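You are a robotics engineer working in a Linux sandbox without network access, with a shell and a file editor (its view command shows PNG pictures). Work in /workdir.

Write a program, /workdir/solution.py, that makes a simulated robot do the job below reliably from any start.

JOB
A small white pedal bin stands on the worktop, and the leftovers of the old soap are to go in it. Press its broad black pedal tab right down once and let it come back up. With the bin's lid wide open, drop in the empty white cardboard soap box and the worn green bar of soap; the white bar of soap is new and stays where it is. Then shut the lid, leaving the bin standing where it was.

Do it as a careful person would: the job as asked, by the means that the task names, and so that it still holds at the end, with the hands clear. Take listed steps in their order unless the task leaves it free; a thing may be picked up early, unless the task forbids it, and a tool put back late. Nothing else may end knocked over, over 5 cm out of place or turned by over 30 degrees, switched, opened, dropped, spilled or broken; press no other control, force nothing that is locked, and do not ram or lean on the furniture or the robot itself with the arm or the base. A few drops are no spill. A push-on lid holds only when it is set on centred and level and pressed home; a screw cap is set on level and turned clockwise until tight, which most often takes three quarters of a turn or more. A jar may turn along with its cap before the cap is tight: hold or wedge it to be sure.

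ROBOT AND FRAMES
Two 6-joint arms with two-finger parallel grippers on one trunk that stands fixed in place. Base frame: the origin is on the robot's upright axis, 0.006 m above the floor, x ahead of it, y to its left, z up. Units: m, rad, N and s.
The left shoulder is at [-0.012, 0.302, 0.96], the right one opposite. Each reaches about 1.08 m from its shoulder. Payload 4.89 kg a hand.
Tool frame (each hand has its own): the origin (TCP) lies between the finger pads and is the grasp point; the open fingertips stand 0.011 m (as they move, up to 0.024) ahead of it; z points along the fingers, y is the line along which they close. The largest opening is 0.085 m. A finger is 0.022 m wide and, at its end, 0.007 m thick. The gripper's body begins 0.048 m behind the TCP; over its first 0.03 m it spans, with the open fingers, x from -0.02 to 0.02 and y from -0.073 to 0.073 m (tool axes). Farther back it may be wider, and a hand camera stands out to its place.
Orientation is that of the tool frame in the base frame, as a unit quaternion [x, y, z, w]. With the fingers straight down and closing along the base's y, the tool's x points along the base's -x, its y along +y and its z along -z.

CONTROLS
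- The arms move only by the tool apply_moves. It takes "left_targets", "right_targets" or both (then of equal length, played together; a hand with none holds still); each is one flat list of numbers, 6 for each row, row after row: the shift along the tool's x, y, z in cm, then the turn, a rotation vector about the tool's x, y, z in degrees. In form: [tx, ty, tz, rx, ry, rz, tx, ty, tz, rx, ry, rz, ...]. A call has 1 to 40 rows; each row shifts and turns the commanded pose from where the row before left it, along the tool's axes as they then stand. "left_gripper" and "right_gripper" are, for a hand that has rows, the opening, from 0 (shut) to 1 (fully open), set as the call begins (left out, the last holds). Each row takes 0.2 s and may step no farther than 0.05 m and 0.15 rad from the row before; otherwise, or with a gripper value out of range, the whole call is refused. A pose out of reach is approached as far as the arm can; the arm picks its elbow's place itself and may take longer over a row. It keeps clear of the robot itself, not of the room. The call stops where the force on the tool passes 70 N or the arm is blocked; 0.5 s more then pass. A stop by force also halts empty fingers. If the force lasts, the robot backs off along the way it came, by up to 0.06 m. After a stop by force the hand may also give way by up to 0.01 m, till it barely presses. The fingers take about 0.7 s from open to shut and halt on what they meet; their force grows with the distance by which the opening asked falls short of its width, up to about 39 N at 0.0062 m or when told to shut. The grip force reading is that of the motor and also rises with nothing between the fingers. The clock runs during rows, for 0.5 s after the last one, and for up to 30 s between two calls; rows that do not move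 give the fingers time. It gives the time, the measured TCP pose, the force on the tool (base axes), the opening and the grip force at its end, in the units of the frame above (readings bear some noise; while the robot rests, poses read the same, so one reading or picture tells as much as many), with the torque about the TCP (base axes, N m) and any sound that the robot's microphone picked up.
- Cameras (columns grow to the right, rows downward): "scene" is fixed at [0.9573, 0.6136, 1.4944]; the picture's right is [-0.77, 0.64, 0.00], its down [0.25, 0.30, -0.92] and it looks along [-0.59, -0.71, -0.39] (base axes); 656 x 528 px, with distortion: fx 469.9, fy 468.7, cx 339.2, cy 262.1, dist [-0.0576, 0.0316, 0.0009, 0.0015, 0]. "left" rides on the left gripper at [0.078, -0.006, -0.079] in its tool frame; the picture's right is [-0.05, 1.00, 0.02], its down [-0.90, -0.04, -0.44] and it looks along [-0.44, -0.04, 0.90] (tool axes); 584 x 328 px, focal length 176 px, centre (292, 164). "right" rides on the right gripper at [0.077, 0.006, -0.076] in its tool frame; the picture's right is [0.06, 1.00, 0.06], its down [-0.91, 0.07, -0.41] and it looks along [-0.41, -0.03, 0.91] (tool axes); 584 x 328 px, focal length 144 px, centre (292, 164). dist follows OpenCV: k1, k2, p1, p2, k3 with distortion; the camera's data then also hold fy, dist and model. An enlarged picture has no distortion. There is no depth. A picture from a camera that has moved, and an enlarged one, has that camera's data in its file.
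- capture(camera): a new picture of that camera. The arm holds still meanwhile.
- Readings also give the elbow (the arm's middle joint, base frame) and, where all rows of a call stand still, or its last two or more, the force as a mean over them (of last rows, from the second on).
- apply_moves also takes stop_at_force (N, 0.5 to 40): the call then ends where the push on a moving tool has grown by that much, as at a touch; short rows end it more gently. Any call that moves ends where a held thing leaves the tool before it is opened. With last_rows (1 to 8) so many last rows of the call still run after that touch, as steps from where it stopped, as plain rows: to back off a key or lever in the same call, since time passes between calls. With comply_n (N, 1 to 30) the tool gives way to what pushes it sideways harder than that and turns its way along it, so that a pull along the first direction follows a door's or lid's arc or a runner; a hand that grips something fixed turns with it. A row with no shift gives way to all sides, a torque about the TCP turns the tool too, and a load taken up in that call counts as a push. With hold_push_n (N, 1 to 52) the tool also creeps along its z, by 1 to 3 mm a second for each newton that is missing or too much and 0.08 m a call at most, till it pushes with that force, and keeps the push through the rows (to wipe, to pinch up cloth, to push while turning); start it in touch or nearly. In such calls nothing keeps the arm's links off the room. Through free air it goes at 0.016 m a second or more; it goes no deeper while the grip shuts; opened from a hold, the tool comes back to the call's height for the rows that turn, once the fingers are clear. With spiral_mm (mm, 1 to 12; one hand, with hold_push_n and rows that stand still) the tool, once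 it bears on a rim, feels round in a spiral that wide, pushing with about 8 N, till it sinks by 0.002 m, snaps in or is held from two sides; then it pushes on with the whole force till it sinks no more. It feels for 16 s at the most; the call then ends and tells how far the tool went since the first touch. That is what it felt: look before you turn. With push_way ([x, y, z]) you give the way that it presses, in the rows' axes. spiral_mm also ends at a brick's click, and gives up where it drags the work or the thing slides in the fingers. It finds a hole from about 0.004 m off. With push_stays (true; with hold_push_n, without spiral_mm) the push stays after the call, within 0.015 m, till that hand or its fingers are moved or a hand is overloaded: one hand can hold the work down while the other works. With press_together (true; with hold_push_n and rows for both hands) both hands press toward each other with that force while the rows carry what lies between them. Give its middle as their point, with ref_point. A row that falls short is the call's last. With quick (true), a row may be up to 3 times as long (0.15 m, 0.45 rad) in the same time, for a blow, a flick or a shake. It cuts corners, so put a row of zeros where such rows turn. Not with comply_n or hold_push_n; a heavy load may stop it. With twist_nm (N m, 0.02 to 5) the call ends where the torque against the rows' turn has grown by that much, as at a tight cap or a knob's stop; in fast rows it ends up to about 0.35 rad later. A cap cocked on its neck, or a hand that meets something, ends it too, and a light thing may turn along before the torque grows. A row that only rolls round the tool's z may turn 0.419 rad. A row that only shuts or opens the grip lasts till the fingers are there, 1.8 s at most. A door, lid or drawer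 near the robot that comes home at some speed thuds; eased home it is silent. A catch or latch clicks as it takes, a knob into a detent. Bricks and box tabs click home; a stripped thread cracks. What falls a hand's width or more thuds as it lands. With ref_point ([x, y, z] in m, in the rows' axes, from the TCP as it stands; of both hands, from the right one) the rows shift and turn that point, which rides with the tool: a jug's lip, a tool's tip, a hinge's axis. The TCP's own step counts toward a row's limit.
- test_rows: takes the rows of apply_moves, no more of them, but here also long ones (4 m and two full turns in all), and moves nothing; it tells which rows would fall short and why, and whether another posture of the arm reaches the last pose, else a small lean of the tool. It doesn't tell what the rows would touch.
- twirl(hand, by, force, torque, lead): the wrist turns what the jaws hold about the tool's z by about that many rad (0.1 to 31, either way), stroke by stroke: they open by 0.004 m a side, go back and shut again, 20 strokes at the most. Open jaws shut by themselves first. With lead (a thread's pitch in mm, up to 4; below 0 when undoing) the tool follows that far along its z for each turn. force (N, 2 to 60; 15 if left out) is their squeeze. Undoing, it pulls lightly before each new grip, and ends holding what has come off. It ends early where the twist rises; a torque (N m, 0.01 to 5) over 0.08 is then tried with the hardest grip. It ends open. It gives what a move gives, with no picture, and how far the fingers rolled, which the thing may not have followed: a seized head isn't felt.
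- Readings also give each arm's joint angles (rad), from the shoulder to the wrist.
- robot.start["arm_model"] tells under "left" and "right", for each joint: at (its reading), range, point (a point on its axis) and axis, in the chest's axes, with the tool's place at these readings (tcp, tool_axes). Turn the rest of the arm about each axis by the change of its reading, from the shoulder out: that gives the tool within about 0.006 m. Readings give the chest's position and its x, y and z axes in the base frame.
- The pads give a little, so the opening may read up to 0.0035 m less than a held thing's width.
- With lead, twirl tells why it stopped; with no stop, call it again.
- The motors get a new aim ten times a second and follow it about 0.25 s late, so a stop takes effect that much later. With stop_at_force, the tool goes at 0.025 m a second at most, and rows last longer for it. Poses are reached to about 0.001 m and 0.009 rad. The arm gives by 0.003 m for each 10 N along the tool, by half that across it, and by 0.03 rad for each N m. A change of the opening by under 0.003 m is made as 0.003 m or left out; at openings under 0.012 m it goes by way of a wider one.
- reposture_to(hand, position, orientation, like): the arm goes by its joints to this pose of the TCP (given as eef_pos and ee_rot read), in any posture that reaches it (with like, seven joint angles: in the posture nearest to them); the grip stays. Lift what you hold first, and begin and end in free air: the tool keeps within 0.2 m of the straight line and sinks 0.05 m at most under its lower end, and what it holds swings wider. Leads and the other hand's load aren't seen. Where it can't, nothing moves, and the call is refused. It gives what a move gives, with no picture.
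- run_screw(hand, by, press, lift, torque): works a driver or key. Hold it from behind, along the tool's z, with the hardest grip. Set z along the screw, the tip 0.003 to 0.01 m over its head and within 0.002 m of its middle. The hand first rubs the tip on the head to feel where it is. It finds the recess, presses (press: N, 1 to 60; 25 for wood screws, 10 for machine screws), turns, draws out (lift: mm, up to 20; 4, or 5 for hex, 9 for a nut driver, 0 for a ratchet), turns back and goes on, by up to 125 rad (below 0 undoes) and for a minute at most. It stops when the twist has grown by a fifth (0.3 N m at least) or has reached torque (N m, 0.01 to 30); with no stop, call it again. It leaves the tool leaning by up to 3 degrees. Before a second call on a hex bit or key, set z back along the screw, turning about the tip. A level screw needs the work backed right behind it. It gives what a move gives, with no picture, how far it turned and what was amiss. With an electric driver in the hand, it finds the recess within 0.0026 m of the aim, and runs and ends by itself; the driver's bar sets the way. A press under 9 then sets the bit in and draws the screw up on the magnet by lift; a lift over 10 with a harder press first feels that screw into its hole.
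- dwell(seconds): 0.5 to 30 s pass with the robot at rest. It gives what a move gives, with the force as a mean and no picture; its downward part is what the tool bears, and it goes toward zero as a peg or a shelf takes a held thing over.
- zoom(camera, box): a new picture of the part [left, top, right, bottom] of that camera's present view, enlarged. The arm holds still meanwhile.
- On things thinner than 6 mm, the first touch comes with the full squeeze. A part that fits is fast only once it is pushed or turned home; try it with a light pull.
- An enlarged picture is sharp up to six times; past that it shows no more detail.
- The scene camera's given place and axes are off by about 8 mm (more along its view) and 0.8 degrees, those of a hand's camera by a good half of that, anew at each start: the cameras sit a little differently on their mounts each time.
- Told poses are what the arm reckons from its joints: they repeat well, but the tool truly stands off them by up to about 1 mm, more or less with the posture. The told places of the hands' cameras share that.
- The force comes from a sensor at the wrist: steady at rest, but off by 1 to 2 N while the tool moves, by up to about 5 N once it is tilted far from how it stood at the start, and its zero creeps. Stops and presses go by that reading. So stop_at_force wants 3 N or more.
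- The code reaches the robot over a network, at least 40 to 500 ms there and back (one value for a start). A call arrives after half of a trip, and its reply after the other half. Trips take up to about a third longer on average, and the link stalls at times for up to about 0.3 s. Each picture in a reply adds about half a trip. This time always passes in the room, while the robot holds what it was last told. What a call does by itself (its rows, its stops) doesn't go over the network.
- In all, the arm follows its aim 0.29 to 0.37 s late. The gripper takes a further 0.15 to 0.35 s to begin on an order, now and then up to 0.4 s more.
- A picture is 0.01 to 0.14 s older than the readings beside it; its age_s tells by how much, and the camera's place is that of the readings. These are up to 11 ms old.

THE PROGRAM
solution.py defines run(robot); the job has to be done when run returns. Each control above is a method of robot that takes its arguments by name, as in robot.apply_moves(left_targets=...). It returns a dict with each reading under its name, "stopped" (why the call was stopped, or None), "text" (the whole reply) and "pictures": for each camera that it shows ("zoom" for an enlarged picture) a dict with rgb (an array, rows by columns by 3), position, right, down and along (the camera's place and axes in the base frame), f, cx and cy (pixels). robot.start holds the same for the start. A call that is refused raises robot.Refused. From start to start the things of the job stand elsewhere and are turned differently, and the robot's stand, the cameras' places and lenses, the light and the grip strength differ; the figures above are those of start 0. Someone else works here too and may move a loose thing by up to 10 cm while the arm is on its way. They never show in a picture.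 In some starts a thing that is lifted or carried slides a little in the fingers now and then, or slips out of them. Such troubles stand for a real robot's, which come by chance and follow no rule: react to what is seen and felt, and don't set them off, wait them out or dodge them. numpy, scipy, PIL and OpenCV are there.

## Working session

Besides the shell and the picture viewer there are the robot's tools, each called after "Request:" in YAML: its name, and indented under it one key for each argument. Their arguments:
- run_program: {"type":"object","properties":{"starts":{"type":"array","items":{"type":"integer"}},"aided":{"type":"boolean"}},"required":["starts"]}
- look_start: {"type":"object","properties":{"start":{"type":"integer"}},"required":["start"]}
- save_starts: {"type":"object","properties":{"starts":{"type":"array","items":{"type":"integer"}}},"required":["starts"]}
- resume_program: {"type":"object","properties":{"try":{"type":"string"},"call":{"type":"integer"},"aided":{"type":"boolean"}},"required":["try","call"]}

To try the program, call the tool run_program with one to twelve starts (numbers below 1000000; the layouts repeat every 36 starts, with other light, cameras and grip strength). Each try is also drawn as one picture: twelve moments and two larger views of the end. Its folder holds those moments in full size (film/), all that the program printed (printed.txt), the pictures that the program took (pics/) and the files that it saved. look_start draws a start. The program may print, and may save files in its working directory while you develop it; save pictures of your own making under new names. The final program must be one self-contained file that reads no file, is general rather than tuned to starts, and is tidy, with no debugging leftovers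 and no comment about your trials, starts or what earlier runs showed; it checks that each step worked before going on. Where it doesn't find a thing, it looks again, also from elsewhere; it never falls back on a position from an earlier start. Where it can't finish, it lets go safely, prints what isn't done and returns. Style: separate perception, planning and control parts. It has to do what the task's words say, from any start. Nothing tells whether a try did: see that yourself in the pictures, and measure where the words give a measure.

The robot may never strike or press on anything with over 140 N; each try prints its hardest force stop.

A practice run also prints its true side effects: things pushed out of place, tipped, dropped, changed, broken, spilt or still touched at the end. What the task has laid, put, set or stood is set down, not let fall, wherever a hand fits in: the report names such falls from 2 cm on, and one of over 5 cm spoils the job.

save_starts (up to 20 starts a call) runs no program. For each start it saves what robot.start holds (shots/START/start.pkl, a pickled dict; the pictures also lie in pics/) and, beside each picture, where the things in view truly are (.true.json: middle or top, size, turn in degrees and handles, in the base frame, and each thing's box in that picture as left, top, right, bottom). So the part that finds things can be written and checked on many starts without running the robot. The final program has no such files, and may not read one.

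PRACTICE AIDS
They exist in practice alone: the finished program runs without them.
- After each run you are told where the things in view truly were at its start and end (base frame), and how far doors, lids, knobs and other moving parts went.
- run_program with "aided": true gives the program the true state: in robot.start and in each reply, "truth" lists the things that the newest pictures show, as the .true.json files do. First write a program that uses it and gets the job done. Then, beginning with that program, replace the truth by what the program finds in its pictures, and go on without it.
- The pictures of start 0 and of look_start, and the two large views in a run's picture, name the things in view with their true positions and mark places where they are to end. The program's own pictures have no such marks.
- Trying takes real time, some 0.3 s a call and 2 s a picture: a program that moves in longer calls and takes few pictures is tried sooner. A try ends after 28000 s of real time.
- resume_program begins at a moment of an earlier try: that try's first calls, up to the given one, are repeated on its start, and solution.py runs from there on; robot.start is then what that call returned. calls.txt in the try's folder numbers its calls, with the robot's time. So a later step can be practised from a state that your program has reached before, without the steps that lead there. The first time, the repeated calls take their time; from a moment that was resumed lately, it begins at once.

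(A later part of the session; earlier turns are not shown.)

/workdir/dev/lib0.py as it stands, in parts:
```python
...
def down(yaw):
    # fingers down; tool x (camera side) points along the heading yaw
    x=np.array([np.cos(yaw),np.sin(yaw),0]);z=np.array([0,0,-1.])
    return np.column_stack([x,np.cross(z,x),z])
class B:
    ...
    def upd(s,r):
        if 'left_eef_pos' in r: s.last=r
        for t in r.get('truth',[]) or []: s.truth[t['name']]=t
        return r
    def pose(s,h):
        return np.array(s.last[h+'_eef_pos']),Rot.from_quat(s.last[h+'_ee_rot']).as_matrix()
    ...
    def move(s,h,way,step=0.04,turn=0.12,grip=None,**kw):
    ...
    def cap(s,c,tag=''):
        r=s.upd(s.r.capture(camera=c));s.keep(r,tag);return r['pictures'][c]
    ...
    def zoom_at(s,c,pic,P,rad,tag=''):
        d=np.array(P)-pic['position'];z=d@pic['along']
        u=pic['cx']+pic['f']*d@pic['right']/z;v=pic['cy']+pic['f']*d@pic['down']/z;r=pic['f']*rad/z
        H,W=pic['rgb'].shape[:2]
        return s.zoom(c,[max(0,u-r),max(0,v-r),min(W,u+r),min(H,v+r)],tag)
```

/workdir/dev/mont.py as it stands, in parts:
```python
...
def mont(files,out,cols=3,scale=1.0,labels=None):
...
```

View /workdir/dev/m1.png

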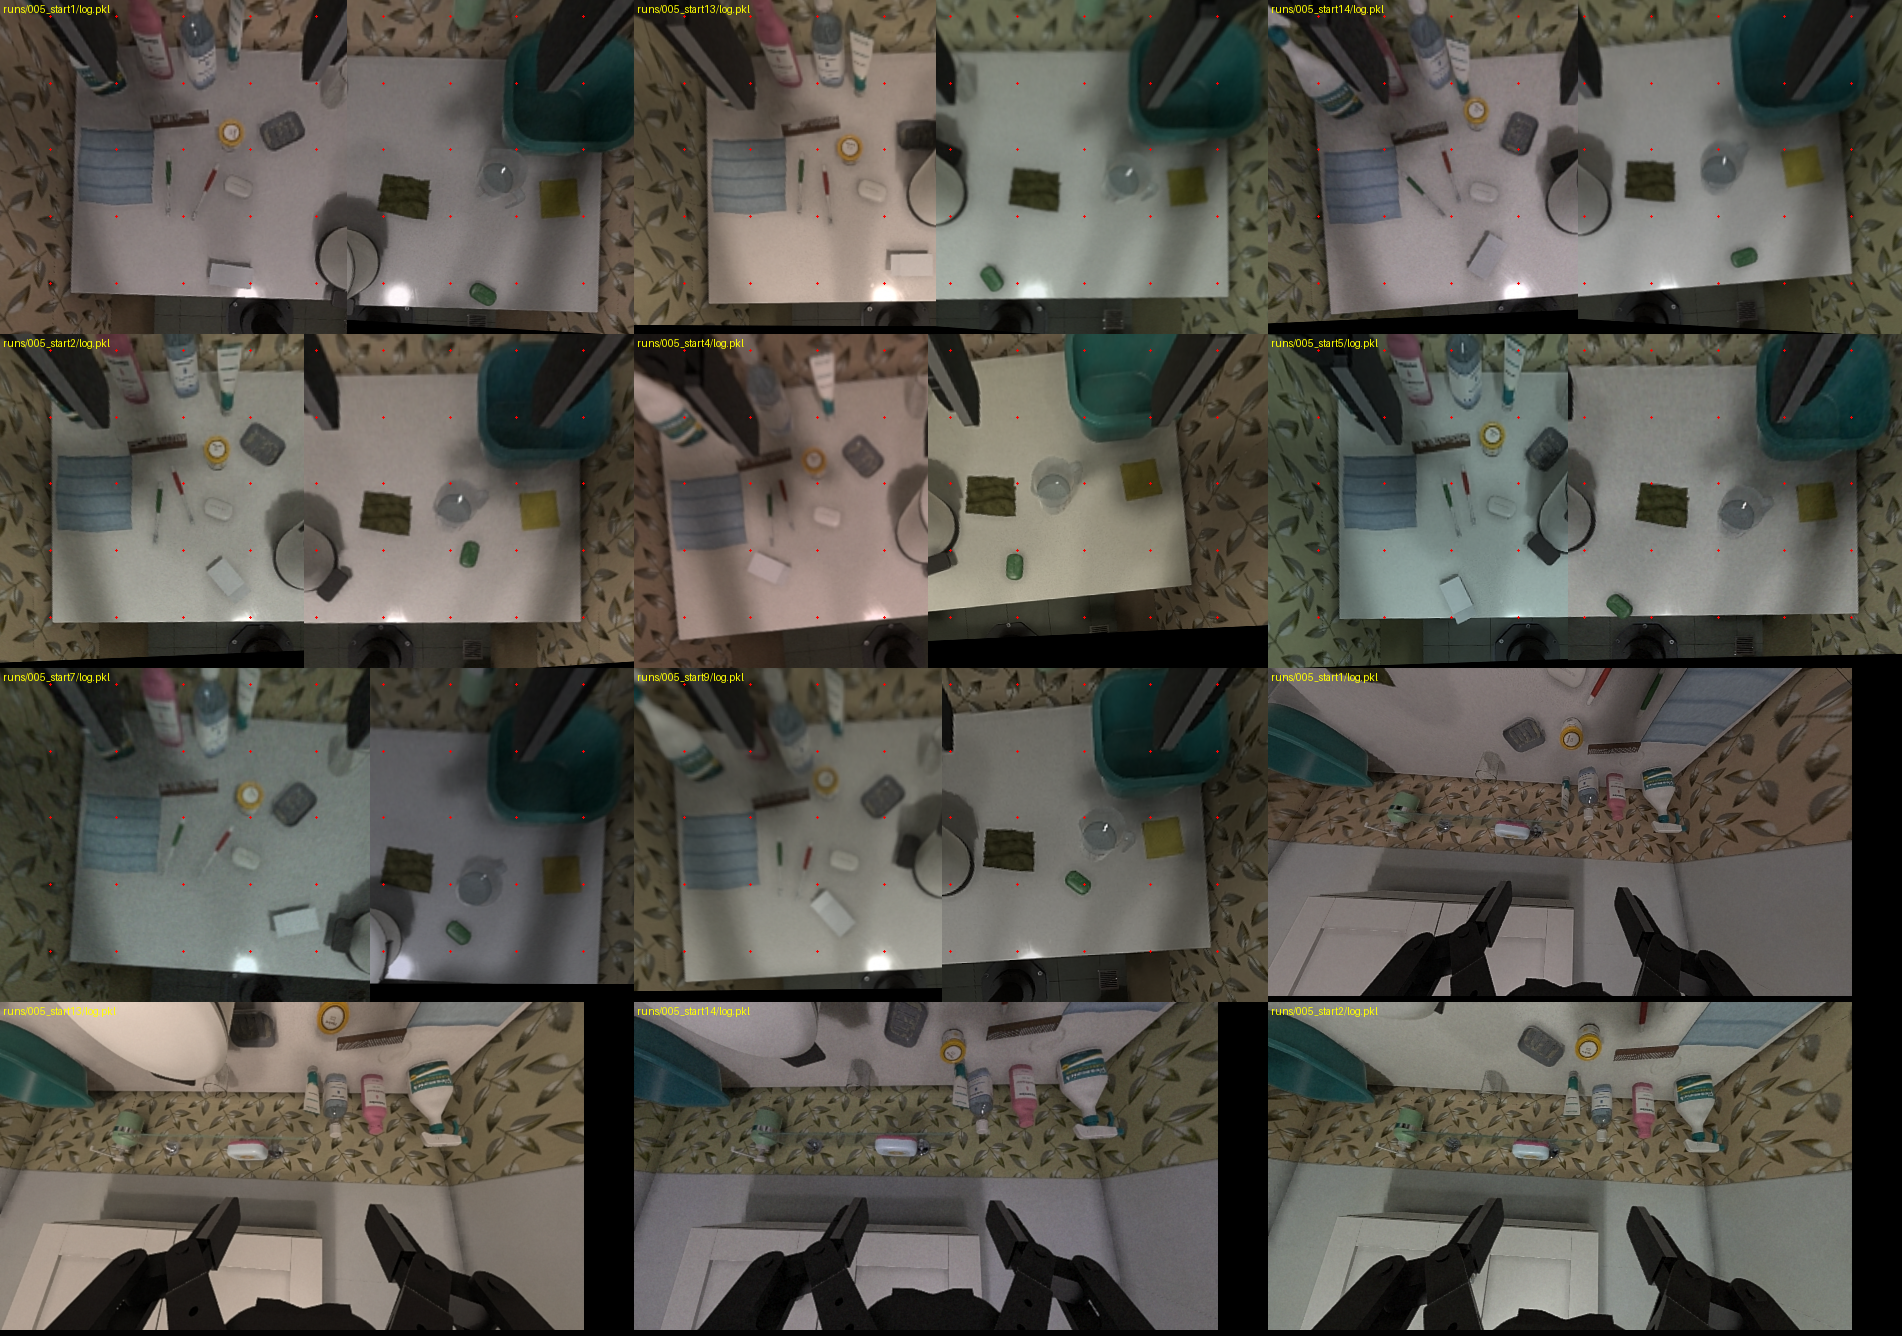

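```bash
cd /workdir; cat > dev/show.py <<'E'
import pickle,glob,numpy as np,cv2,sys
sys.path.insert(0,'dev');from mont import mont
tags=sys.argv[1].split(',');ims=[];lab=[]
for f in sys.argv[4:]:
    for p in pickle.load(open(f+'/log.pkl','rb')):
        if p['tag'] in tags: ims.append(p['rgb']);lab.append(f[5:]+' '+p['tag']+' f%.0f'%p['f'])
mont(ims,'dev/m1.png',int(sys.argv[2]),float(sys.argv[3]),lab)
E
python3 dev/show.py tile_left,bin_left,tile_right,box 4 0.85 runs/005_start{2,4,5,7,9,13}
```

```text
(no output)
```

View /workdir/dev/m1.png

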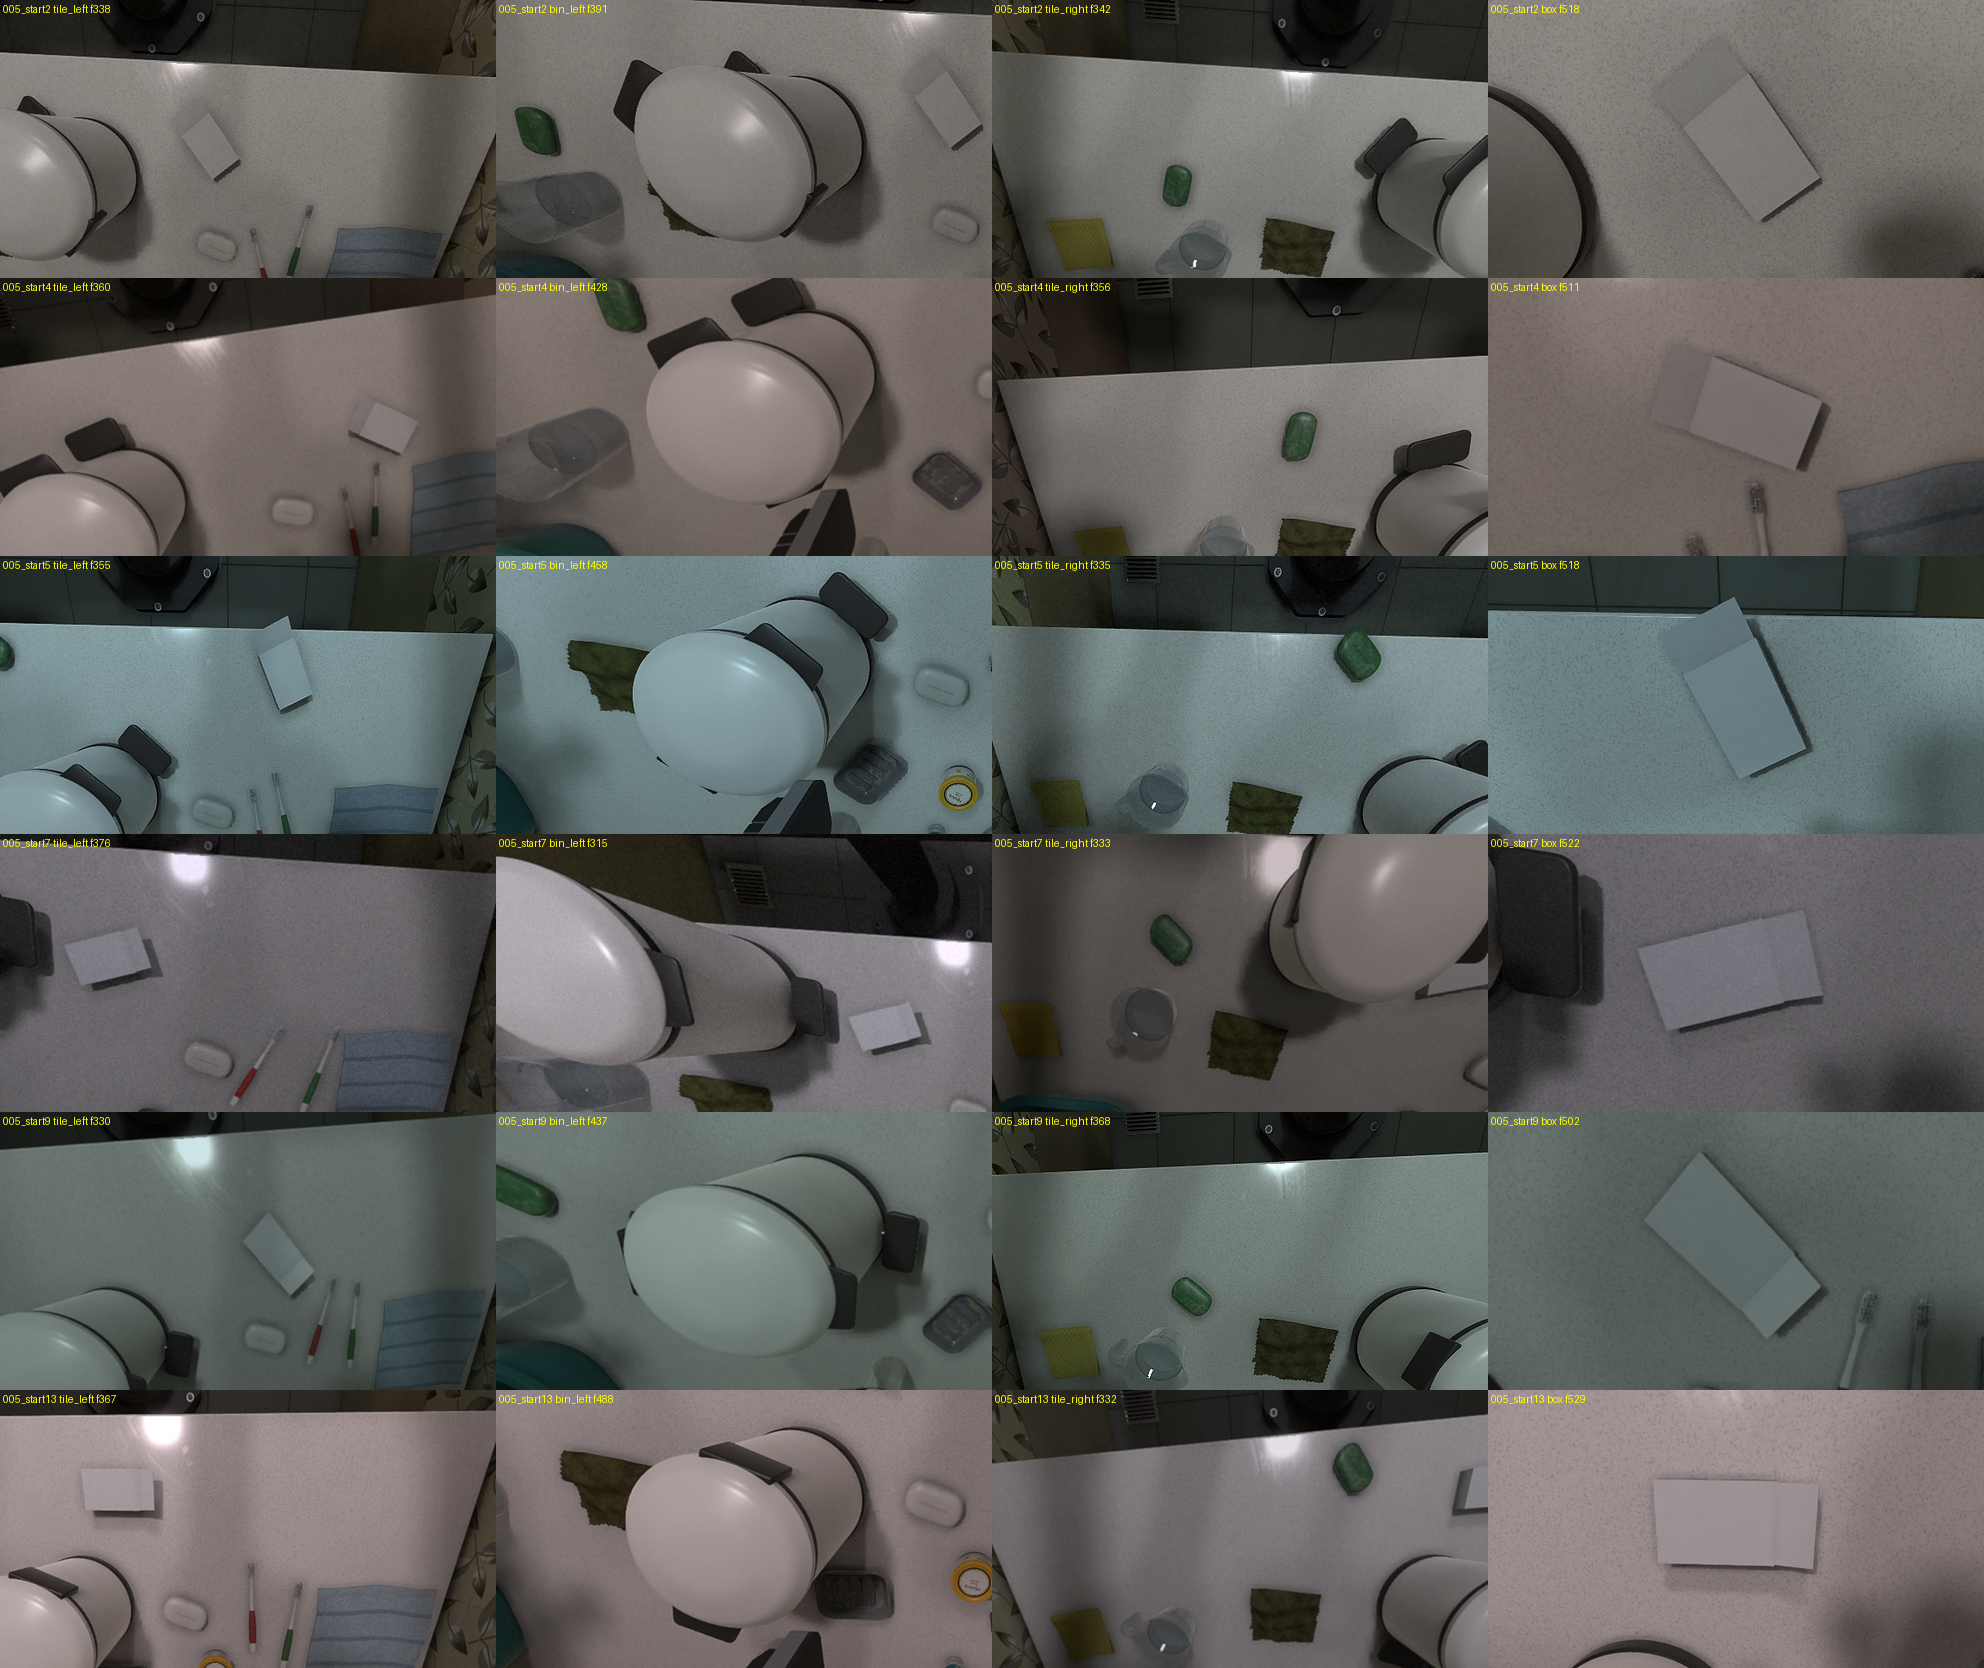

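```bash
cd /workdir; cat dev/lib0.py > solution.py; cat >> solution.py <<'E'
def run(robot):
    b=B(robot);T=b.truth
    so=np.array(T['bar of soap']['centre']);soy=np.radians(T['bar of soap']['yaw'])
    c=np.array(T['pedal bin']['centre']);h=np.array(T['pedal']['handles'][0]);z0=T['pedal bin']['foot_top_z'][0]
    a=np.radians(T['pedal bin']['yaw']-90);u=np.array([np.cos(a),np.sin(a),0]);v=np.cross([0,0,1],u)
    o=np.array([c[0],c[1],z0])
    sc=robot.start['pictures']['scene']
    R=Rot.from_rotvec(v*np.radians(15)).as_matrix()@down(a)
    tip=h+u*0.003
    P=tip-R[:,2]*0.024
    def st(): print('   t',b.last['time_s'],'pedal',T['pedal']['now'],'lid',T['pedal bin lid']['now'],'bin',T['pedal bin']['centre'],T['pedal bin']['tilt'],b.last.get('heard'))
    def look(tag,hand='right'):
        p=b.cap(hand,tag+'_w');b.zoom_at(hand,p,o+[0,0,0.28]-u*0.03,0.2,tag);b.zoom_at('scene',sc,c+[0,0,0.1],0.3,tag+'_s')
    D=down(np.pi)
    b.move('right',[(o+u*0.04+[0,0,0.56],D)],grip=0)
    look('shut')
    b.move('left',[(P-R[:,2]*0.1+[0,0,0.3],R),(P-R[:,2]*0.1,R)],grip=0)
    b.move('left',[(P+[0,0,0.015],R)],step=0.02)
    r=b.move('left',[(P+[0,0,-0.01],R)],step=0.002,stop_at_force=4);st();print(r['text'][:200])
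    b.upd(robot.dwell(seconds=0.5));print(b.last['left_eef_pos'],b.last['left_contact_force'])
    for k in range(14):
        p,_=b.pose('left');r=b.upd(robot.apply_moves(left_targets=[float(x) for x in np.r_[R.T@[0,0,-0.25],0,0,0]]+[0]*12));print(r['left_eef_pos'],r['left_contact_force']);st()
        if k>7 and r['left_contact_force'][2]>13:break
    look('pedal')
    b.move('right',[(o+u*0.04+[0,0,0.41+0.024],D)],step=0.02)
    for x in np.arange(0.01,-0.095,-0.01):
        b.move('right',[(o+u*x+[0,0,0.41+0.024],D)]);b.upd(robot.dwell(seconds=1));st()
        if abs(x+0.03)<1e-6:
            b.move('left',[(P+[0,0,0.015],R)],step=0.005);st();b.move('left',[(P-R[:,2]*0.1,R),(P-R[:,2]*0.1+u*0.15+[0,0,0.2],R)]);st()
    b.move('right',[(o+u*0.04+[0,0,0.45],D),(o+u*0.04+[0,0,0.56],D)]);st()
    look('open')
    b.move('right',[([0.5,-0.45,1.4],D)])
    bx=T['empty soap box'];y=np.radians(bx['yaw']);G=down(y);g=np.array(bx['centre']);g[2]=z0+0.026
    b.move('left',[(g+[0,0,0.2],G)],grip=1);b.move('left',[(g,G)],step=0.02)
    for w in [0.072,0.066,0.063,0.0595]:
        r=b.upd(robot.apply_moves(left_targets=[0]*6,left_gripper=w/0.085));print(w,r['left_width'],r['left_finger_force'],r['left_contact_force'],r['time_s'])
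    b.cap('left','held')
    b.move('left',[(g+[0,0,0.27],G)]);b.cap('left','held');print(T['empty soap box'])
    b.move('left',[(o+[0,0,0.30],down(a))]);b.cap('left','held')
    b.move('left',[(o+[0,0,0.2],down(a))],step=0.02);b.zoom_at('scene',sc,c+[0,0,0.1],0.3,'drop_s')
    r=b.upd(robot.apply_moves(left_targets=[0]*6,left_gripper=0.9));st()
    b.move('left',[(o+u*0.03+[0,0,0.36],down(a))],step=0.02);p=b.cap('left','in_w');b.zoom_at('left',p,o+[0,0,0.03],0.09,'in');print(T['empty soap box'])
    b.move('left',[(o+u*0.03+[0,0,0.52],down(a)),(o-u*0.15+[0,0,0.52],down(a)),(o-u*0.15+[0,0,0.424+0.024],down(a))],grip=0)
    for x in np.arange(-0.13,-0.03,0.01):
        b.move('left',[(o+u*x+[0,0,0.424+0.024],down(a))]);b.upd(robot.dwell(seconds=1));st()
    b.move('left',[(o+[0,0.3,0.52],down(a))])
    print(' '*2000)
E
```

```text
(no output)
```

Request:
run_program:
  starts: [7]
  aided: true

```text
start 7: the program ran to its end; ended at 137 s after 92 calls; force stops 0; side effects: none; picture: runs/006_start7/film.png
truly, at the start (base frame, m): pedal middle [0.464, -0.04, 0.873], turned to -0.0 degrees (shut 0.0, open 6.0); pedal bin lid middle [0.443, -0.157, 1.077], turned to -0.0 degrees (shut 0.0, open 94.0); empty soap box middle [0.498, 0.086, 0.857], turned 102.0 degrees; pedal bin middle [0.443, -0.158, 0.946], turned 170.0 degrees; bar of soap middle [0.462, -0.418, 0.845], turned 49.0 degrees
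truly, at the end (base frame, m): pedal middle [0.464, -0.04, 0.873], turned to -0.0 degrees (shut 0.0, open 6.0); pedal bin lid middle [0.423, -0.272, 1.158], turned to 94.0 degrees (shut 0.0, open 94.0); empty soap box middle [0.442, -0.158, 0.881], turned 79.0 degrees; pedal bin middle [0.443, -0.158, 0.946], turned 170.0 degrees; bar of soap middle [0.462, -0.418, 0.845], turned 49.0 degrees
truly, parts that move: pedal turns from 0 (shut) to 6 (open) degrees: -0 at the start, -0 to 6.5 on the way, -0 at the end; pedal bin lid turns from 0 (shut) to 94 (open) degrees: -0 at the start, -0 to 94 on the way, 94 at the end
, 1.567, -0.925] [] None
   t 130.9 pedal -0.0 lid 94.0 bin [0.443, -0.158, 0.946] 0 None
move left t 132.0 [0.4343, -0.18, 1.2887] err [-0.0018  0.0174  0.0067] F [-0.6, -0.1, 0.5] w 0.0 32.7 stop None q [0.822, 0.792, 0.0, 0.021, 0.841, 1.567, -0.923] [] None
   t 133.8 pedal -0.0 lid 94.0 bin [0.443, -0.158, 0.946] 0 None
move left t 136.5 [0.4433, 0.1417, 1.3543] err [ 0.0003 -0.0003  0.0003] F [0.2, -1.7, 0.2] w 0.0 32.8 stop None q [0.337, 0.054, 0.0, 0.948, 1.005, 1.564, -1.408] [] None
```

```bash
cd /workdir; sed -e 's/ q \[.*//' runs/006_start7/printed.txt | cut -c1-170; python3 dev/show.py shut,shut_s,pedal,pedal_s,open,open_s,held,drop_s,in_w,in 4 0.75 runs/006_start7
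```

```text
move right t 2.0 [0.4491, -0.118, 1.3937] err [-0.0008  0.0006 -0.0003] F [-0.7, 0.0, 0.6] w 0.0 31.4 stop None
move left t 8.5 [0.4698, -0.0019, 0.998] err [-0.0003  0.0005  0.0002] F [-0.1, 0.6, 0.7] w 0.0 31.2 stop None
move left t 10.5 [0.4652, -0.0287, 0.9162] err [-0.0004 -0.0008  0.    ] F [0.2, -0.3, -0.1] w 0.0 31.1 stop None
move left t 13.2 [0.4659, -0.0277, 0.9035] err [0.0003 0.0002 0.0123] F [0.5, -0.4, 0.6] w 0.0 31.2 stop stopped in row 10 (left hand): the force on the tool changed by a
   t 13.2 pedal 0.0 lid -0.0 bin [0.443, -0.158, 0.946] 0 None
time_s: 13.2
left_eef_pos: [0.4659, -0.0277, 0.9035]
left_ee_rot: [0.759, 0.637, -0.1, 0.084]
left_contact_force: [0.5, -0.4, 0.6]
left_moment: [0.04, 0.08, -0.02]
left_width: 0.0
left_finger_force: 3
[0.4659, -0.0276, 0.9035] [0.5, -0.2, -0.1]
[0.4658, -0.0276, 0.9034] [-0.2, 0.5, 4.1]
   t 15.9 pedal 0.0 lid -0.0 bin [0.443, -0.158, 0.946] 0 None
[0.4658, -0.0276, 0.9033] [-2.0, 1.0, 11.0]
   t 17.5 pedal 0.0 lid -0.0 bin [0.443, -0.158, 0.946] 0 None
[0.4658, -0.0275, 0.9026] [-2.6, 1.5, 13.8]
   t 19.0 pedal 0.2 lid 2.3 bin [0.443, -0.158, 0.946] 0 None
[0.4658, -0.0273, 0.8997] [-3.0, 2.6, 13.6]
   t 20.5 pedal 1.0 lid 10.9 bin [0.443, -0.158, 0.946] 0 None
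[0.4659, -0.0273, 0.8969] [-3.4, 2.2, 14.3]
   t 22.0 pedal 1.8 lid 19.1 bin [0.443, -0.158, 0.946] 0 None
[0.4659, -0.0274, 0.8943] [-2.5, 4.4, 13.0]
   t 23.5 pedal 2.6 lid 26.9 bin [0.443, -0.158, 0.946] 0 None
[0.4658, -0.0275, 0.8912] [-1.4, 3.2, 11.4]
   t 25.1 pedal 3.5 lid 36.5 bin [0.443, -0.158, 0.946] 0 None
[0.4661, -0.0276, 0.8882] [-1.4, 2.8, 10.3]
   t 26.6 pedal 4.2 lid 44.5 bin [0.443, -0.158, 0.946] 0 click
[0.4659, -0.0277, 0.8852] [-0.8, 2.8, 9.5]
   t 28.1 pedal 5.1 lid 53.9 bin [0.443, -0.158, 0.946] 0 None
[0.4659, -0.0279, 0.8821] [-2.7, -0.4, 7.6]
   t 29.6 pedal 6.0 lid 63.4 bin [0.443, -0.158, 0.946] 0 None
[0.4657, -0.028, 0.8806] [-2.6, 0.7, 10.4]
   t 31.1 pedal 6.5 lid 68.2 bin [0.443, -0.158, 0.946] 0 None
[0.4657, -0.028, 0.8805] [-3.7, 1.6, 15.9]
   t 32.7 pedal 6.5 lid 68.2 bin [0.443, -0.158, 0.946] 0 None
move right t 36.0 [0.4495, -0.1185, 1.2681] err [-0.0004  0.0001  0.0001] F [1.0, 0.6, 1.1] w 0.0 31.4 stop None
move right t 37.1 [0.4455, -0.1483, 1.2682] err [ 0.0008 -0.0001  0.0002] F [0.0, 0.4, 0.3] w 0.0 30.9 stop None
   t 38.9 pedal 6.5 lid 68.2 bin [0.443, -0.158, 0.946] 0 None
move right t 40.0 [0.443, -0.158, 1.2682] err [0.     0.     0.0002] F [0.2, 0.5, 1.4] w 0.0 31.8 stop None
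   t 41.7 pedal 6.5 lid 68.2 bin [0.443, -0.158, 0.946] 0 None
move right t 42.9 [0.4406, -0.1677, 1.2678] err [-0.0007  0.0001 -0.0002] F [0.6, 0.8, 1.3] w 0.0 31.5 stop None
   t 44.6 pedal 6.5 lid 69.5 bin [0.443, -0.158, 0.946] 0 None
move right t 45.8 [0.4398, -0.1774, 1.2675] err [ 0.0003  0.0003 -0.0005] F [0.7, 2.1, 0.7] w 0.0 31.7 stop None
   t 47.5 pedal 6.5 lid 72.2 bin [0.443, -0.158, 0.946] 0 None
move right t 48.6 [0.4378, -0.1881, 1.2682] err [ 0.     -0.0006  0.0002] F [0.6, 1.1, 1.3] w 0.0 31.7 stop None
   t 50.3 pedal 6.5 lid 75.3 bin [0.443, -0.158, 0.946] 0 None
move left t 52.9 [0.4653, -0.0285, 0.909] err [-0.0003 -0.0006 -0.0072] F [0.3, -1.3, 0.1] w 0.0 31.1 stop None
   t 52.9 pedal -0.0 lid 75.3 bin [0.443, -0.158, 0.946] 0 None
move left t 55.8 [0.4975, 0.1449, 1.1982] err [ 0.0014 -0.0004  0.0004] F [0.2, -0.3, -0.6] w 0.0 31.4 stop None
   t 55.8 pedal -0.0 lid 75.3 bin [0.443, -0.158, 0.946] 0 None
move right t 56.9 [0.4356, -0.1968, 1.2677] err [-0.0005  0.0006 -0.0003] F [0.4, 1.3, 1.5] w 0.0 31.4 stop None
   t 58.6 pedal -0.0 lid 77.9 bin [0.443, -0.158, 0.946] 0 None
move right t 60.0 [0.4345, -0.2075, 1.2687] err [ 0.0002 -0.0003  0.0007] F [0.2, 0.7, 0.7] w 0.0 31.8 stop None
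   t 61.8 pedal -0.0 lid 80.9 bin [0.443, -0.158, 0.946] 0 None
move right t 62.9 [0.4327, -0.2167, 1.2677] err [ 0.0001  0.0004 -0.0003] F [0.2, 1.0, 0.6] w 0.0 31.3 stop None
   t 64.6 pedal -0.0 lid 83.4 bin [0.443, -0.158, 0.946] 0 None
move right t 65.8 [0.4307, -0.2274, 1.2678] err [-0.0001 -0.0005 -0.0002] F [-0.1, 1.0, 0.8] w 0.0 31.1 stop None
   t 67.5 pedal -0.0 lid 86.4 bin [0.443, -0.158, 0.946] 0 None
move right t 68.6 [0.4289, -0.2366, 1.2685] err [-0.0002  0.0002  0.0005] F [0.3, 0.4, 1.5] w 0.0 31.4 stop None
   t 70.3 pedal -0.0 lid 89.2 bin [0.443, -0.158, 0.946] 0 None
move right t 71.5 [0.4279, -0.247, 1.2677] err [ 0.0005 -0.0004 -0.0003] F [0.7, 1.0, 0.7] w 0.0 32.1 stop None
   t 73.2 pedal -0.0 lid 94.0 bin [0.443, -0.158, 0.946] 0 None
move right t 75.5 [0.4494, -0.118, 1.3934] err [-0.0005  0.0006 -0.0006] F [-0.2, 0.2, 0.7] w 0.0 31.3 stop None
   t 75.5 pedal -0.0 lid 94.0 bin [0.443, -0.158, 0.946] 0 None
move right t 79.4 [0.5001, -0.4502, 1.3991] err [ 0.0001 -0.0002 -0.0009] F [0.4, 0.7, 0.5] w 0.0 32.1 stop None
move left t 81.1 [0.4976, 0.086, 1.0599] err [-0.0004  0.     -0.0001] F [-0.4, -0.8, 1.0] w 0.0853 0.0 stop None
move left t 84.0 [0.4979, 0.0855, 0.8606] err [-0.0001 -0.0005  0.0006] F [-0.3, -1.2, 0.0] w 0.0853 0.1 stop None
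0.072 0.0725 0.1 [-0.2, -1.0, 0.3] 85.6
0.066 0.0665 0.1 [-0.1, -0.9, 0.3] 86.9
0.063 0.0633 0.1 [-0.2, -1.1, 0.3] 88.7
0.0595 0.0612 6.2 [-0.5, -0.8, 1.1] 90.5
move left t 93.2 [0.4977, 0.0856, 1.1293] err [-0.0003 -0.0004 -0.0007] F [-0.4, -0.6, 0.4] w 0.0612 6.0 stop None
{'name': 'empty soap box', 'centre': [0.497, 0.086, 1.127], 'size': [0.121, 0.062, 0.047], 'yaw': 102.0, 'tilt': 0, 'foot_top_z': [1.103, 1.15]}
move left t 95.8 [0.443, -0.1582, 1.1335] err [ 0.     -0.0002 -0.0005] F [-0.5, -0.3, 0.8] w 0.0612 6.4 stop None
move left t 98.1 [0.4421, -0.1575, 1.0337] err [-0.0009  0.0005 -0.0003] F [0.2, -0.6, 1.1] w 0.0612 6.5 stop None
   t 100.0 pedal -0.0 lid 94.0 bin [0.443, -0.158, 0.946] 0 thud
move left t 102.8 [0.4481, -0.129, 1.1943] err [-0.0001 -0.0005  0.0003] F [0.2, -0.5, -0.4] w 0.0767 0.0 stop None
{'name': 'empty soap box', 'centre': [0.442, -0.158, 0.881], 'size': [0.121, 0.062, 0.047], 'yaw': 79.0, 'tilt': 0, 'foot_top_z': [0.858, 0.905]}
move left t 105.3 [0.4477, -0.1277, 1.3171] err [0.0307 0.178  0.0351] F [-0.4, -1.1, 0.5] w 0.0 32.6 stop None
move left t 106.4 [0.445, -0.1369, 1.3121] err [0.0246 0.1491 0.0301] F [0.1, -0.5, 0.3] w 0.0 33.2 stop None
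   t 108.1 pedal -0.0 lid 94.0 bin [0.443, -0.158, 0.946] 0 None
move left t 109.2 [0.4429, -0.1421, 1.3105] err [0.0207 0.1341 0.0285] F [-0.9, 0.0, 0.9] w 0.0 32.9 stop None
   t 111.0 pedal -0.0 lid 94.0 bin [0.443, -0.158, 0.946] 0 None
move left t 112.1 [0.4411, -0.1512, 1.3063] err [0.0172 0.1151 0.0243] F [-0.5, -0.9, 1.0] w 0.0 33.1 stop None
   t 113.8 pedal -0.0 lid 94.0 bin [0.443, -0.158, 0.946] 0 None
move left t 114.9 [0.4396, -0.1554, 1.3044] err [0.014  0.1011 0.0224] F [-0.4, -0.7, 0.3] w 0.0 32.8 stop None
   t 116.7 pedal -0.0 lid 94.0 bin [0.443, -0.158, 0.946] 0 None
move left t 117.8 [0.4382, -0.16, 1.3019] err [0.0108 0.0866 0.0199] F [-0.1, -0.8, 1.0] w 0.0 33.0 stop None
   t 119.5 pedal -0.0 lid 94.0 bin [0.443, -0.158, 0.946] 0 None
move left t 120.6 [0.4369, -0.1642, 1.2995] err [0.0078 0.0726 0.0175] F [-0.5, -0.2, 1.3] w 0.0 33.2 stop None
   t 122.4 pedal -0.0 lid 94.0 bin [0.443, -0.158, 0.946] 0 None
move left t 123.5 [0.4362, -0.168, 1.2973] err [0.0054 0.0589 0.0153] F [-0.6, -0.5, 0.0] w 0.0 33.2 stop None
   t 125.2 pedal -0.0 lid 94.0 bin [0.443, -0.158, 0.946] 0 None
move left t 126.3 [0.4345, -0.1755, 1.2927] err [0.0019 0.0416 0.0107] F [-0.3, -0.6, 1.2] w 0.0 33.0 stop None
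   t 128.1 pedal -0.0 lid 94.0 bin [0.443, -0.158, 0.946] 0 None
move left t 129.2 [0.434, -0.1786, 1.2907] err [-0.0003  0.0286  0.0087] F [0.2, -0.8, 1.4] w 0.0 32.5 stop None
   t 130.9 pedal -0.0 lid 94.0 bin [0.443, -0.158, 0.946] 0 None
move left t 132.0 [0.4343, -0.18, 1.2887] err [-0.0018  0.0174  0.0067] F [-0.6, -0.1, 0.5] w 0.0 32.7 stop None
   t 133.8 pedal -0.0 lid 94.0 bin [0.443, -0.158, 0.946] 0 None
move left t 136.5 [0.4433, 0.1417, 1.3543] err [ 0.0003 -0.0003  0.0003] F [0.2, -1.7, 0.2] w 0.0 32.8 stop None
                                                                                                                                                                          
```

View /workdir/dev/m1.png

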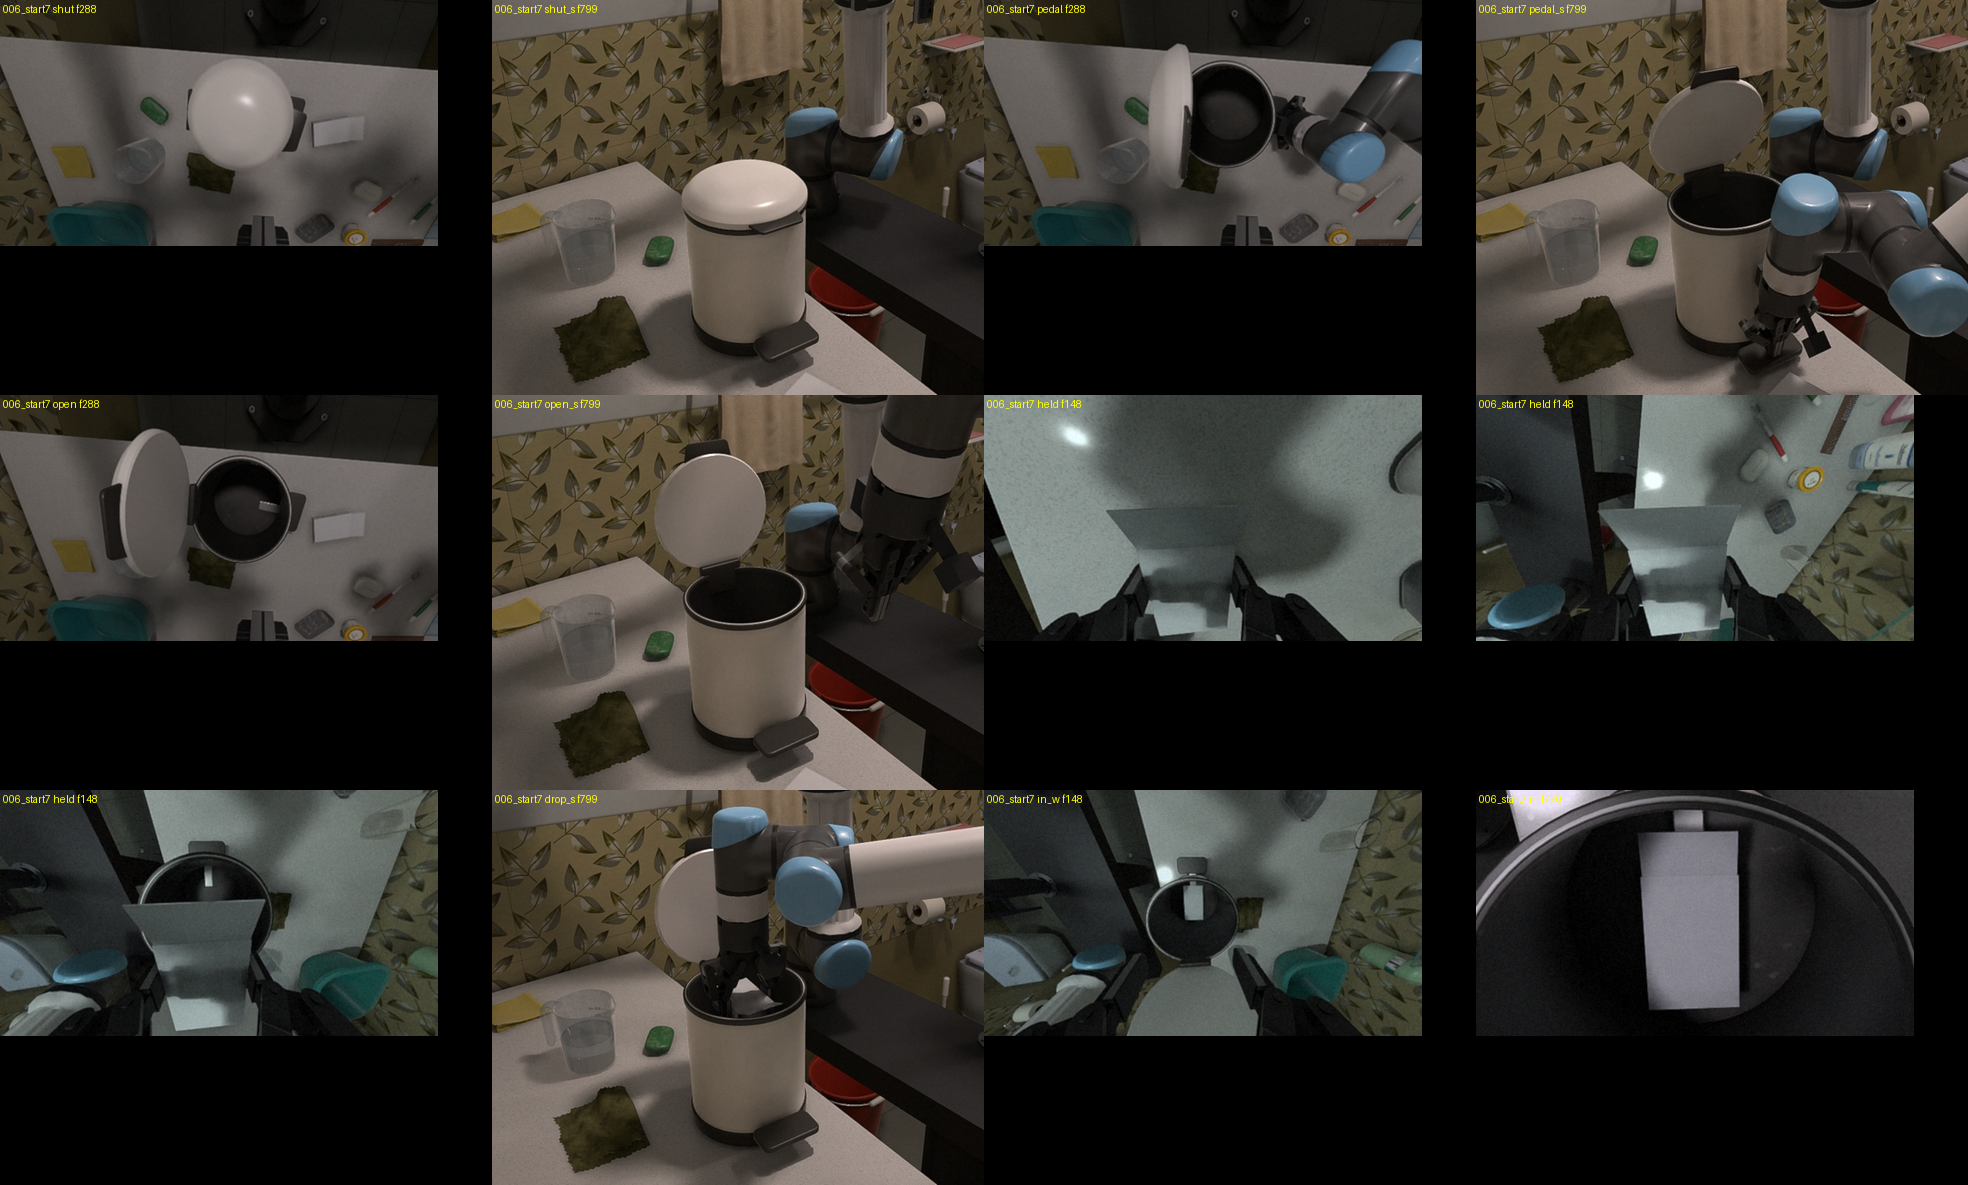

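```bash
cd /workdir; mkdir -p src; cat > dev/geo.py <<'E'
import pickle,glob,numpy as np,cv2,sys
from scipy.optimize import minimize
from scipy.ndimage import map_coordinates
sys.path.insert(0,'dev');from mont import mont
class View:
    def __init__(s,p):
        s.rgb=p['rgb'];s.eye=np.array(p['position']);s.A=np.array([p['right'],p['down'],p['along']]);s.f=p['f'];s.c=np.array([p['cx'],p['cy']])-0.5;s.g={}
        s.L=np.log(s.rgb.astype('f4').mean(2)+8);s.T=p['truth']
    def project(s,P):
        d=(P-s.eye)@s.A.T;return s.c+s.f*d[...,:2]/d[...,2:]
    def contrast(s,A,B,sig,step):
        if sig not in s.g:
            b=cv2.GaussianBlur(s.L,(0,0),sig);s.g[sig]=[cv2.Sobel(b,-1,1,0)/8*sig*2.5,cv2.Sobel(b,-1,0,1)/8*sig*2.5]
        a,b=s.project(A),s.project(B);m=(a+b)/2;t=b-a;l=np.linalg.norm(t,axis=1)+1e-9
        gx,gy=[map_coordinates(g,[m[:,1],m[:,0]],order=1) for g in s.g[sig]]
        return (gx*t[:,1]-gy*t[:,0])/l/np.sqrt(step**2+gx**2+gy**2),l
def place(P,pose):
    c,s=np.cos(pose[3]),np.sin(pose[3]);return P@np.array([[c,s,0],[-s,c,0],[0,0,1]])+pose[:3]
def circ(r,z,n=72,u=0):
    a=np.linspace(0,2*np.pi,n+1);return np.c_[u+r*np.cos(a),r*np.sin(a),a*0+z]
def slab(u0,u1,hw,z0,z1,r):
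    a=np.linspace(0,np.pi/2,4);o=[]
    for k,(cu,cv) in enumerate([(u1-r,hw-r),(u0+r,hw-r),(u0+r,r-hw),(u1-r,r-hw)]):
        o+=[[cu+r*np.cos(t+k*np.pi/2),cv+r*np.sin(t+k*np.pi/2)] for t in a]
    return np.array([[*p,z] for z in(z0,z1) for p in o])
def pieces(poly,n):
    d=np.r_[0,np.cumsum(np.linalg.norm(np.diff(poly,axis=0),axis=1))];t=np.linspace(0,d[-1],n+1)
    P=np.c_[[np.interp(t,d,poly[:,k]) for k in range(3)]].T;return P[:-1],P[1:]
D=dict(rf=0.095,zf=0.024,rb=0.092,rr=0.093,zr0=0.214,rl=0.095,zl=0.228,pu0=0.096,pu1=0.144,pw=0.045,pz0=0.034,pr=0.012,tu1=0.122,tw=0.04,tz0=0.228,tz1=0.234,hu=-0.103,hw=0.03,hz0=0.19,hz1=0.235,zl1=0.236,dome=0.024)
def hid(P,e,r,z0,z1):
    d=e-P;a=(d[:,:2]**2).sum(1);b=(P[:,:2]*d[:,:2]).sum(1);c=(P[:,:2]**2).sum(1)-r*r;q=np.sqrt(np.maximum(b*b-a*c,0))
    t0,t1=(-b-q)/a,(-b+q)/a;s0,s1=(z0-P[:,2])/d[:,2],(z1-P[:,2])/d[:,2]
    return np.maximum(np.maximum(t0,s0),0)<np.minimum(t1,s1)
def edges(v,pose,D):
    e=place(v.eye-pose[:3],np.r_[0,0,0,-pose[3]]);out=[]
    def sil(P):
        i=cv2.convexHull(v.project(place(P,pose)).astype('f4'),returnPoints=False)[:,0];return P[np.r_[i,i[0]]]
    lid=np.vstack([circ(D['rl'],D['zl'])]+[circ(D['rl']*np.cos(t),D['zl1']+D['dome']*np.sin(t)) for t in np.arange(0,1.5,.15)])
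    for n,poly in dict(f0=circ(D['rf'],0)[::-1],f1=circ(D['rb'],D['zf']),r0=circ(D['rr'],D['zr0'])[::-1],lid=sil(lid)[::-1],
        p=sil(slab(D['pu0'],D['pu1'],D['pw'],D['pz0'],0.044,D['pr'])),t=sil(slab(0.085,D['tu1'],D['tw'],D['tz0'],D['tz1'],0.005)),h=sil(slab(D['hu'],-0.088,D['hw'],D['hz0'],D['hz1'],0.002))).items():
        A,B=pieces(poly,120);M=(A+B)/2
        ok=~hid(M,e,D['rb']-0.0012,0,0.225)
        if n!='lid':ok&=~hid(M,e,D['rl'],D['zl'],D['zl1']+0.004)
        out.append((n,place(A[ok],pose),place(B[ok],pose)))
    return out
def score(v,pose,D,sig):
    E=edges(v,pose,D);c,l=v.contrast(np.vstack([e[1] for e in E]),np.vstack([e[2] for e in E]),sig,0.8);return (c*l).sum()/l.sum()
def fit(f,x,st,n=5):
    x=np.array(x,float);st=np.array(st,float);best=f(x)
    for _ in range(n):
        imp=True
        while imp:
            imp=False
            for k in range(len(x)):
                for s in(1,-1):
                    y=x.copy();y[k]+=s*st[k];q=f(y)
                    if q>best:x,best,imp=y,q,True;break
        st/=2
    return x,best
def fitpose(v,p,D,sig,st=0.004):
    r=p[:3]+[0,0,0.12]-v.eye;r/=r[2]
    g=lambda x:p+np.r_[x[0]+r[0]*x[2],x[1]+r[1]*x[2],x[2],x[3]]
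    x,s=fit(lambda x:score(v,g(x),D,sig),np.zeros(4),np.array([1,1,1,8])*st,4);return g(x),s
if __name__=='__main__':
    V=[View(pickle.load(open('runs/002_start0/log.pkl','rb'))[0])]+[View(p) for p in pickle.load(open('runs/006_start7/log.pkl','rb')) if p['tag'] in('shut_s','shut')]+[View(pickle.load(open('runs/003_start7/log.pkl','rb'))[1])]
    for f in sorted(glob.glob('runs/005_*/log.pkl')):V+=[View(p) for p in pickle.load(open(f,'rb')) if p['tag'].startswith('bin_')]
    tr=[np.r_[v.T['pedal bin']['centre'][:2],v.T['pedal bin']['foot_top_z'][0],np.radians(v.T['pedal bin']['yaw']-90)] for v in V]
    P=[fitpose(v,p,D,5)[0] for v,p in zip(V,tr)];K=[k for k in D if k!='rf']
    for sig in(3,2,1.2,1.2):
        P=[fitpose(v,p,D,sig,0.002)[0] for v,p in zip(V,P)]
        x,s=fit(lambda x:sum(score(v,p,{**D,**dict(zip(K,x))},sig) for v,p in zip(V,P)),[D[k] for k in K],[0.001]*len(K),2);D.update(zip(K,x));print(s/len(V))
    print({k:round(float(x),4) for k,x in D.items()})
    ims=[]
    for v,p,t in zip(V,P,tr):
        print(np.round((p-t)*[1000,1000,1000,57.3],1),end=' ');im=np.clip(v.rgb*1.5,0,255).astype('u1')
        for n,A,B in edges(v,p,D):
            for a in v.project(A):cv2.circle(im,tuple(np.round(a).astype(int).tolist()),0,(255,0,0),-1)
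        ims.append(im)
    mont([ims[i] for i in(0,1,3,4,5,9)],'dev/m1.png',3,1)
E
time python3 dev/geo.py
```

```text
0.4284971168085928
0.4483009046913141
0.4123503491148421
0.41466317746659953
{'rf': 0.095, 'zf': 0.0255, 'rb': 0.093, 'rr': 0.0815, 'zr0': 0.2025, 'rl': 0.0945, 'zl': 0.228, 'pu0': 0.0955, 'pu1': 0.145, 'pw': 0.046, 'pz0': 0.0345, 'pr': 0.01, 'tu1': 0.1145, 'tw': 0.0355, 'tz0': 0.2355, 'tz1': 0.231, 'hu': -0.0955, 'hw': 0.035, 'hz0': 0.1935, 'hz1': 0.238, 'zl1': 0.2375, 'dome': 0.0235}
[  2.4   8.2 -15.    0.5] [-2.6  0.1  1.5  0.7] [ -0.5  12.1 -11.5  -0.9] [-5.2  0.8  0.   0.6] [ 6.8 -1.2 -9.   0.1] [-3.4 -2.1 -3.   1.4] [-5.5 -3.5 -2.  -0.1] [-0.9  1.6 -6.  -0.2] [  4.8   2.1 -17.5  -0.3] [-1.1 -0.2 -7.2  0. ] [-2.5  0.8 -1.2  0.2] [-6.7 -2.9 -3.5  0.6] [ -5.8   0.9 -23.   -0.1] [ 5.7  4.6 -7.5 -0.2] [-1.6 -0.9 -9.2  0.1] [ 0.9 10.5  4.8 -0.3] [-9.4 -3.3 12.2 -0.5] [-5.1 -0.1 -1.2  0.9] [-3.9 -1.2  0.5 -0.1] [ 2.7  1.6 -1.5  0. ] 
real	0m52.342s
user	0m51.011s
sys	0m0.389s
```

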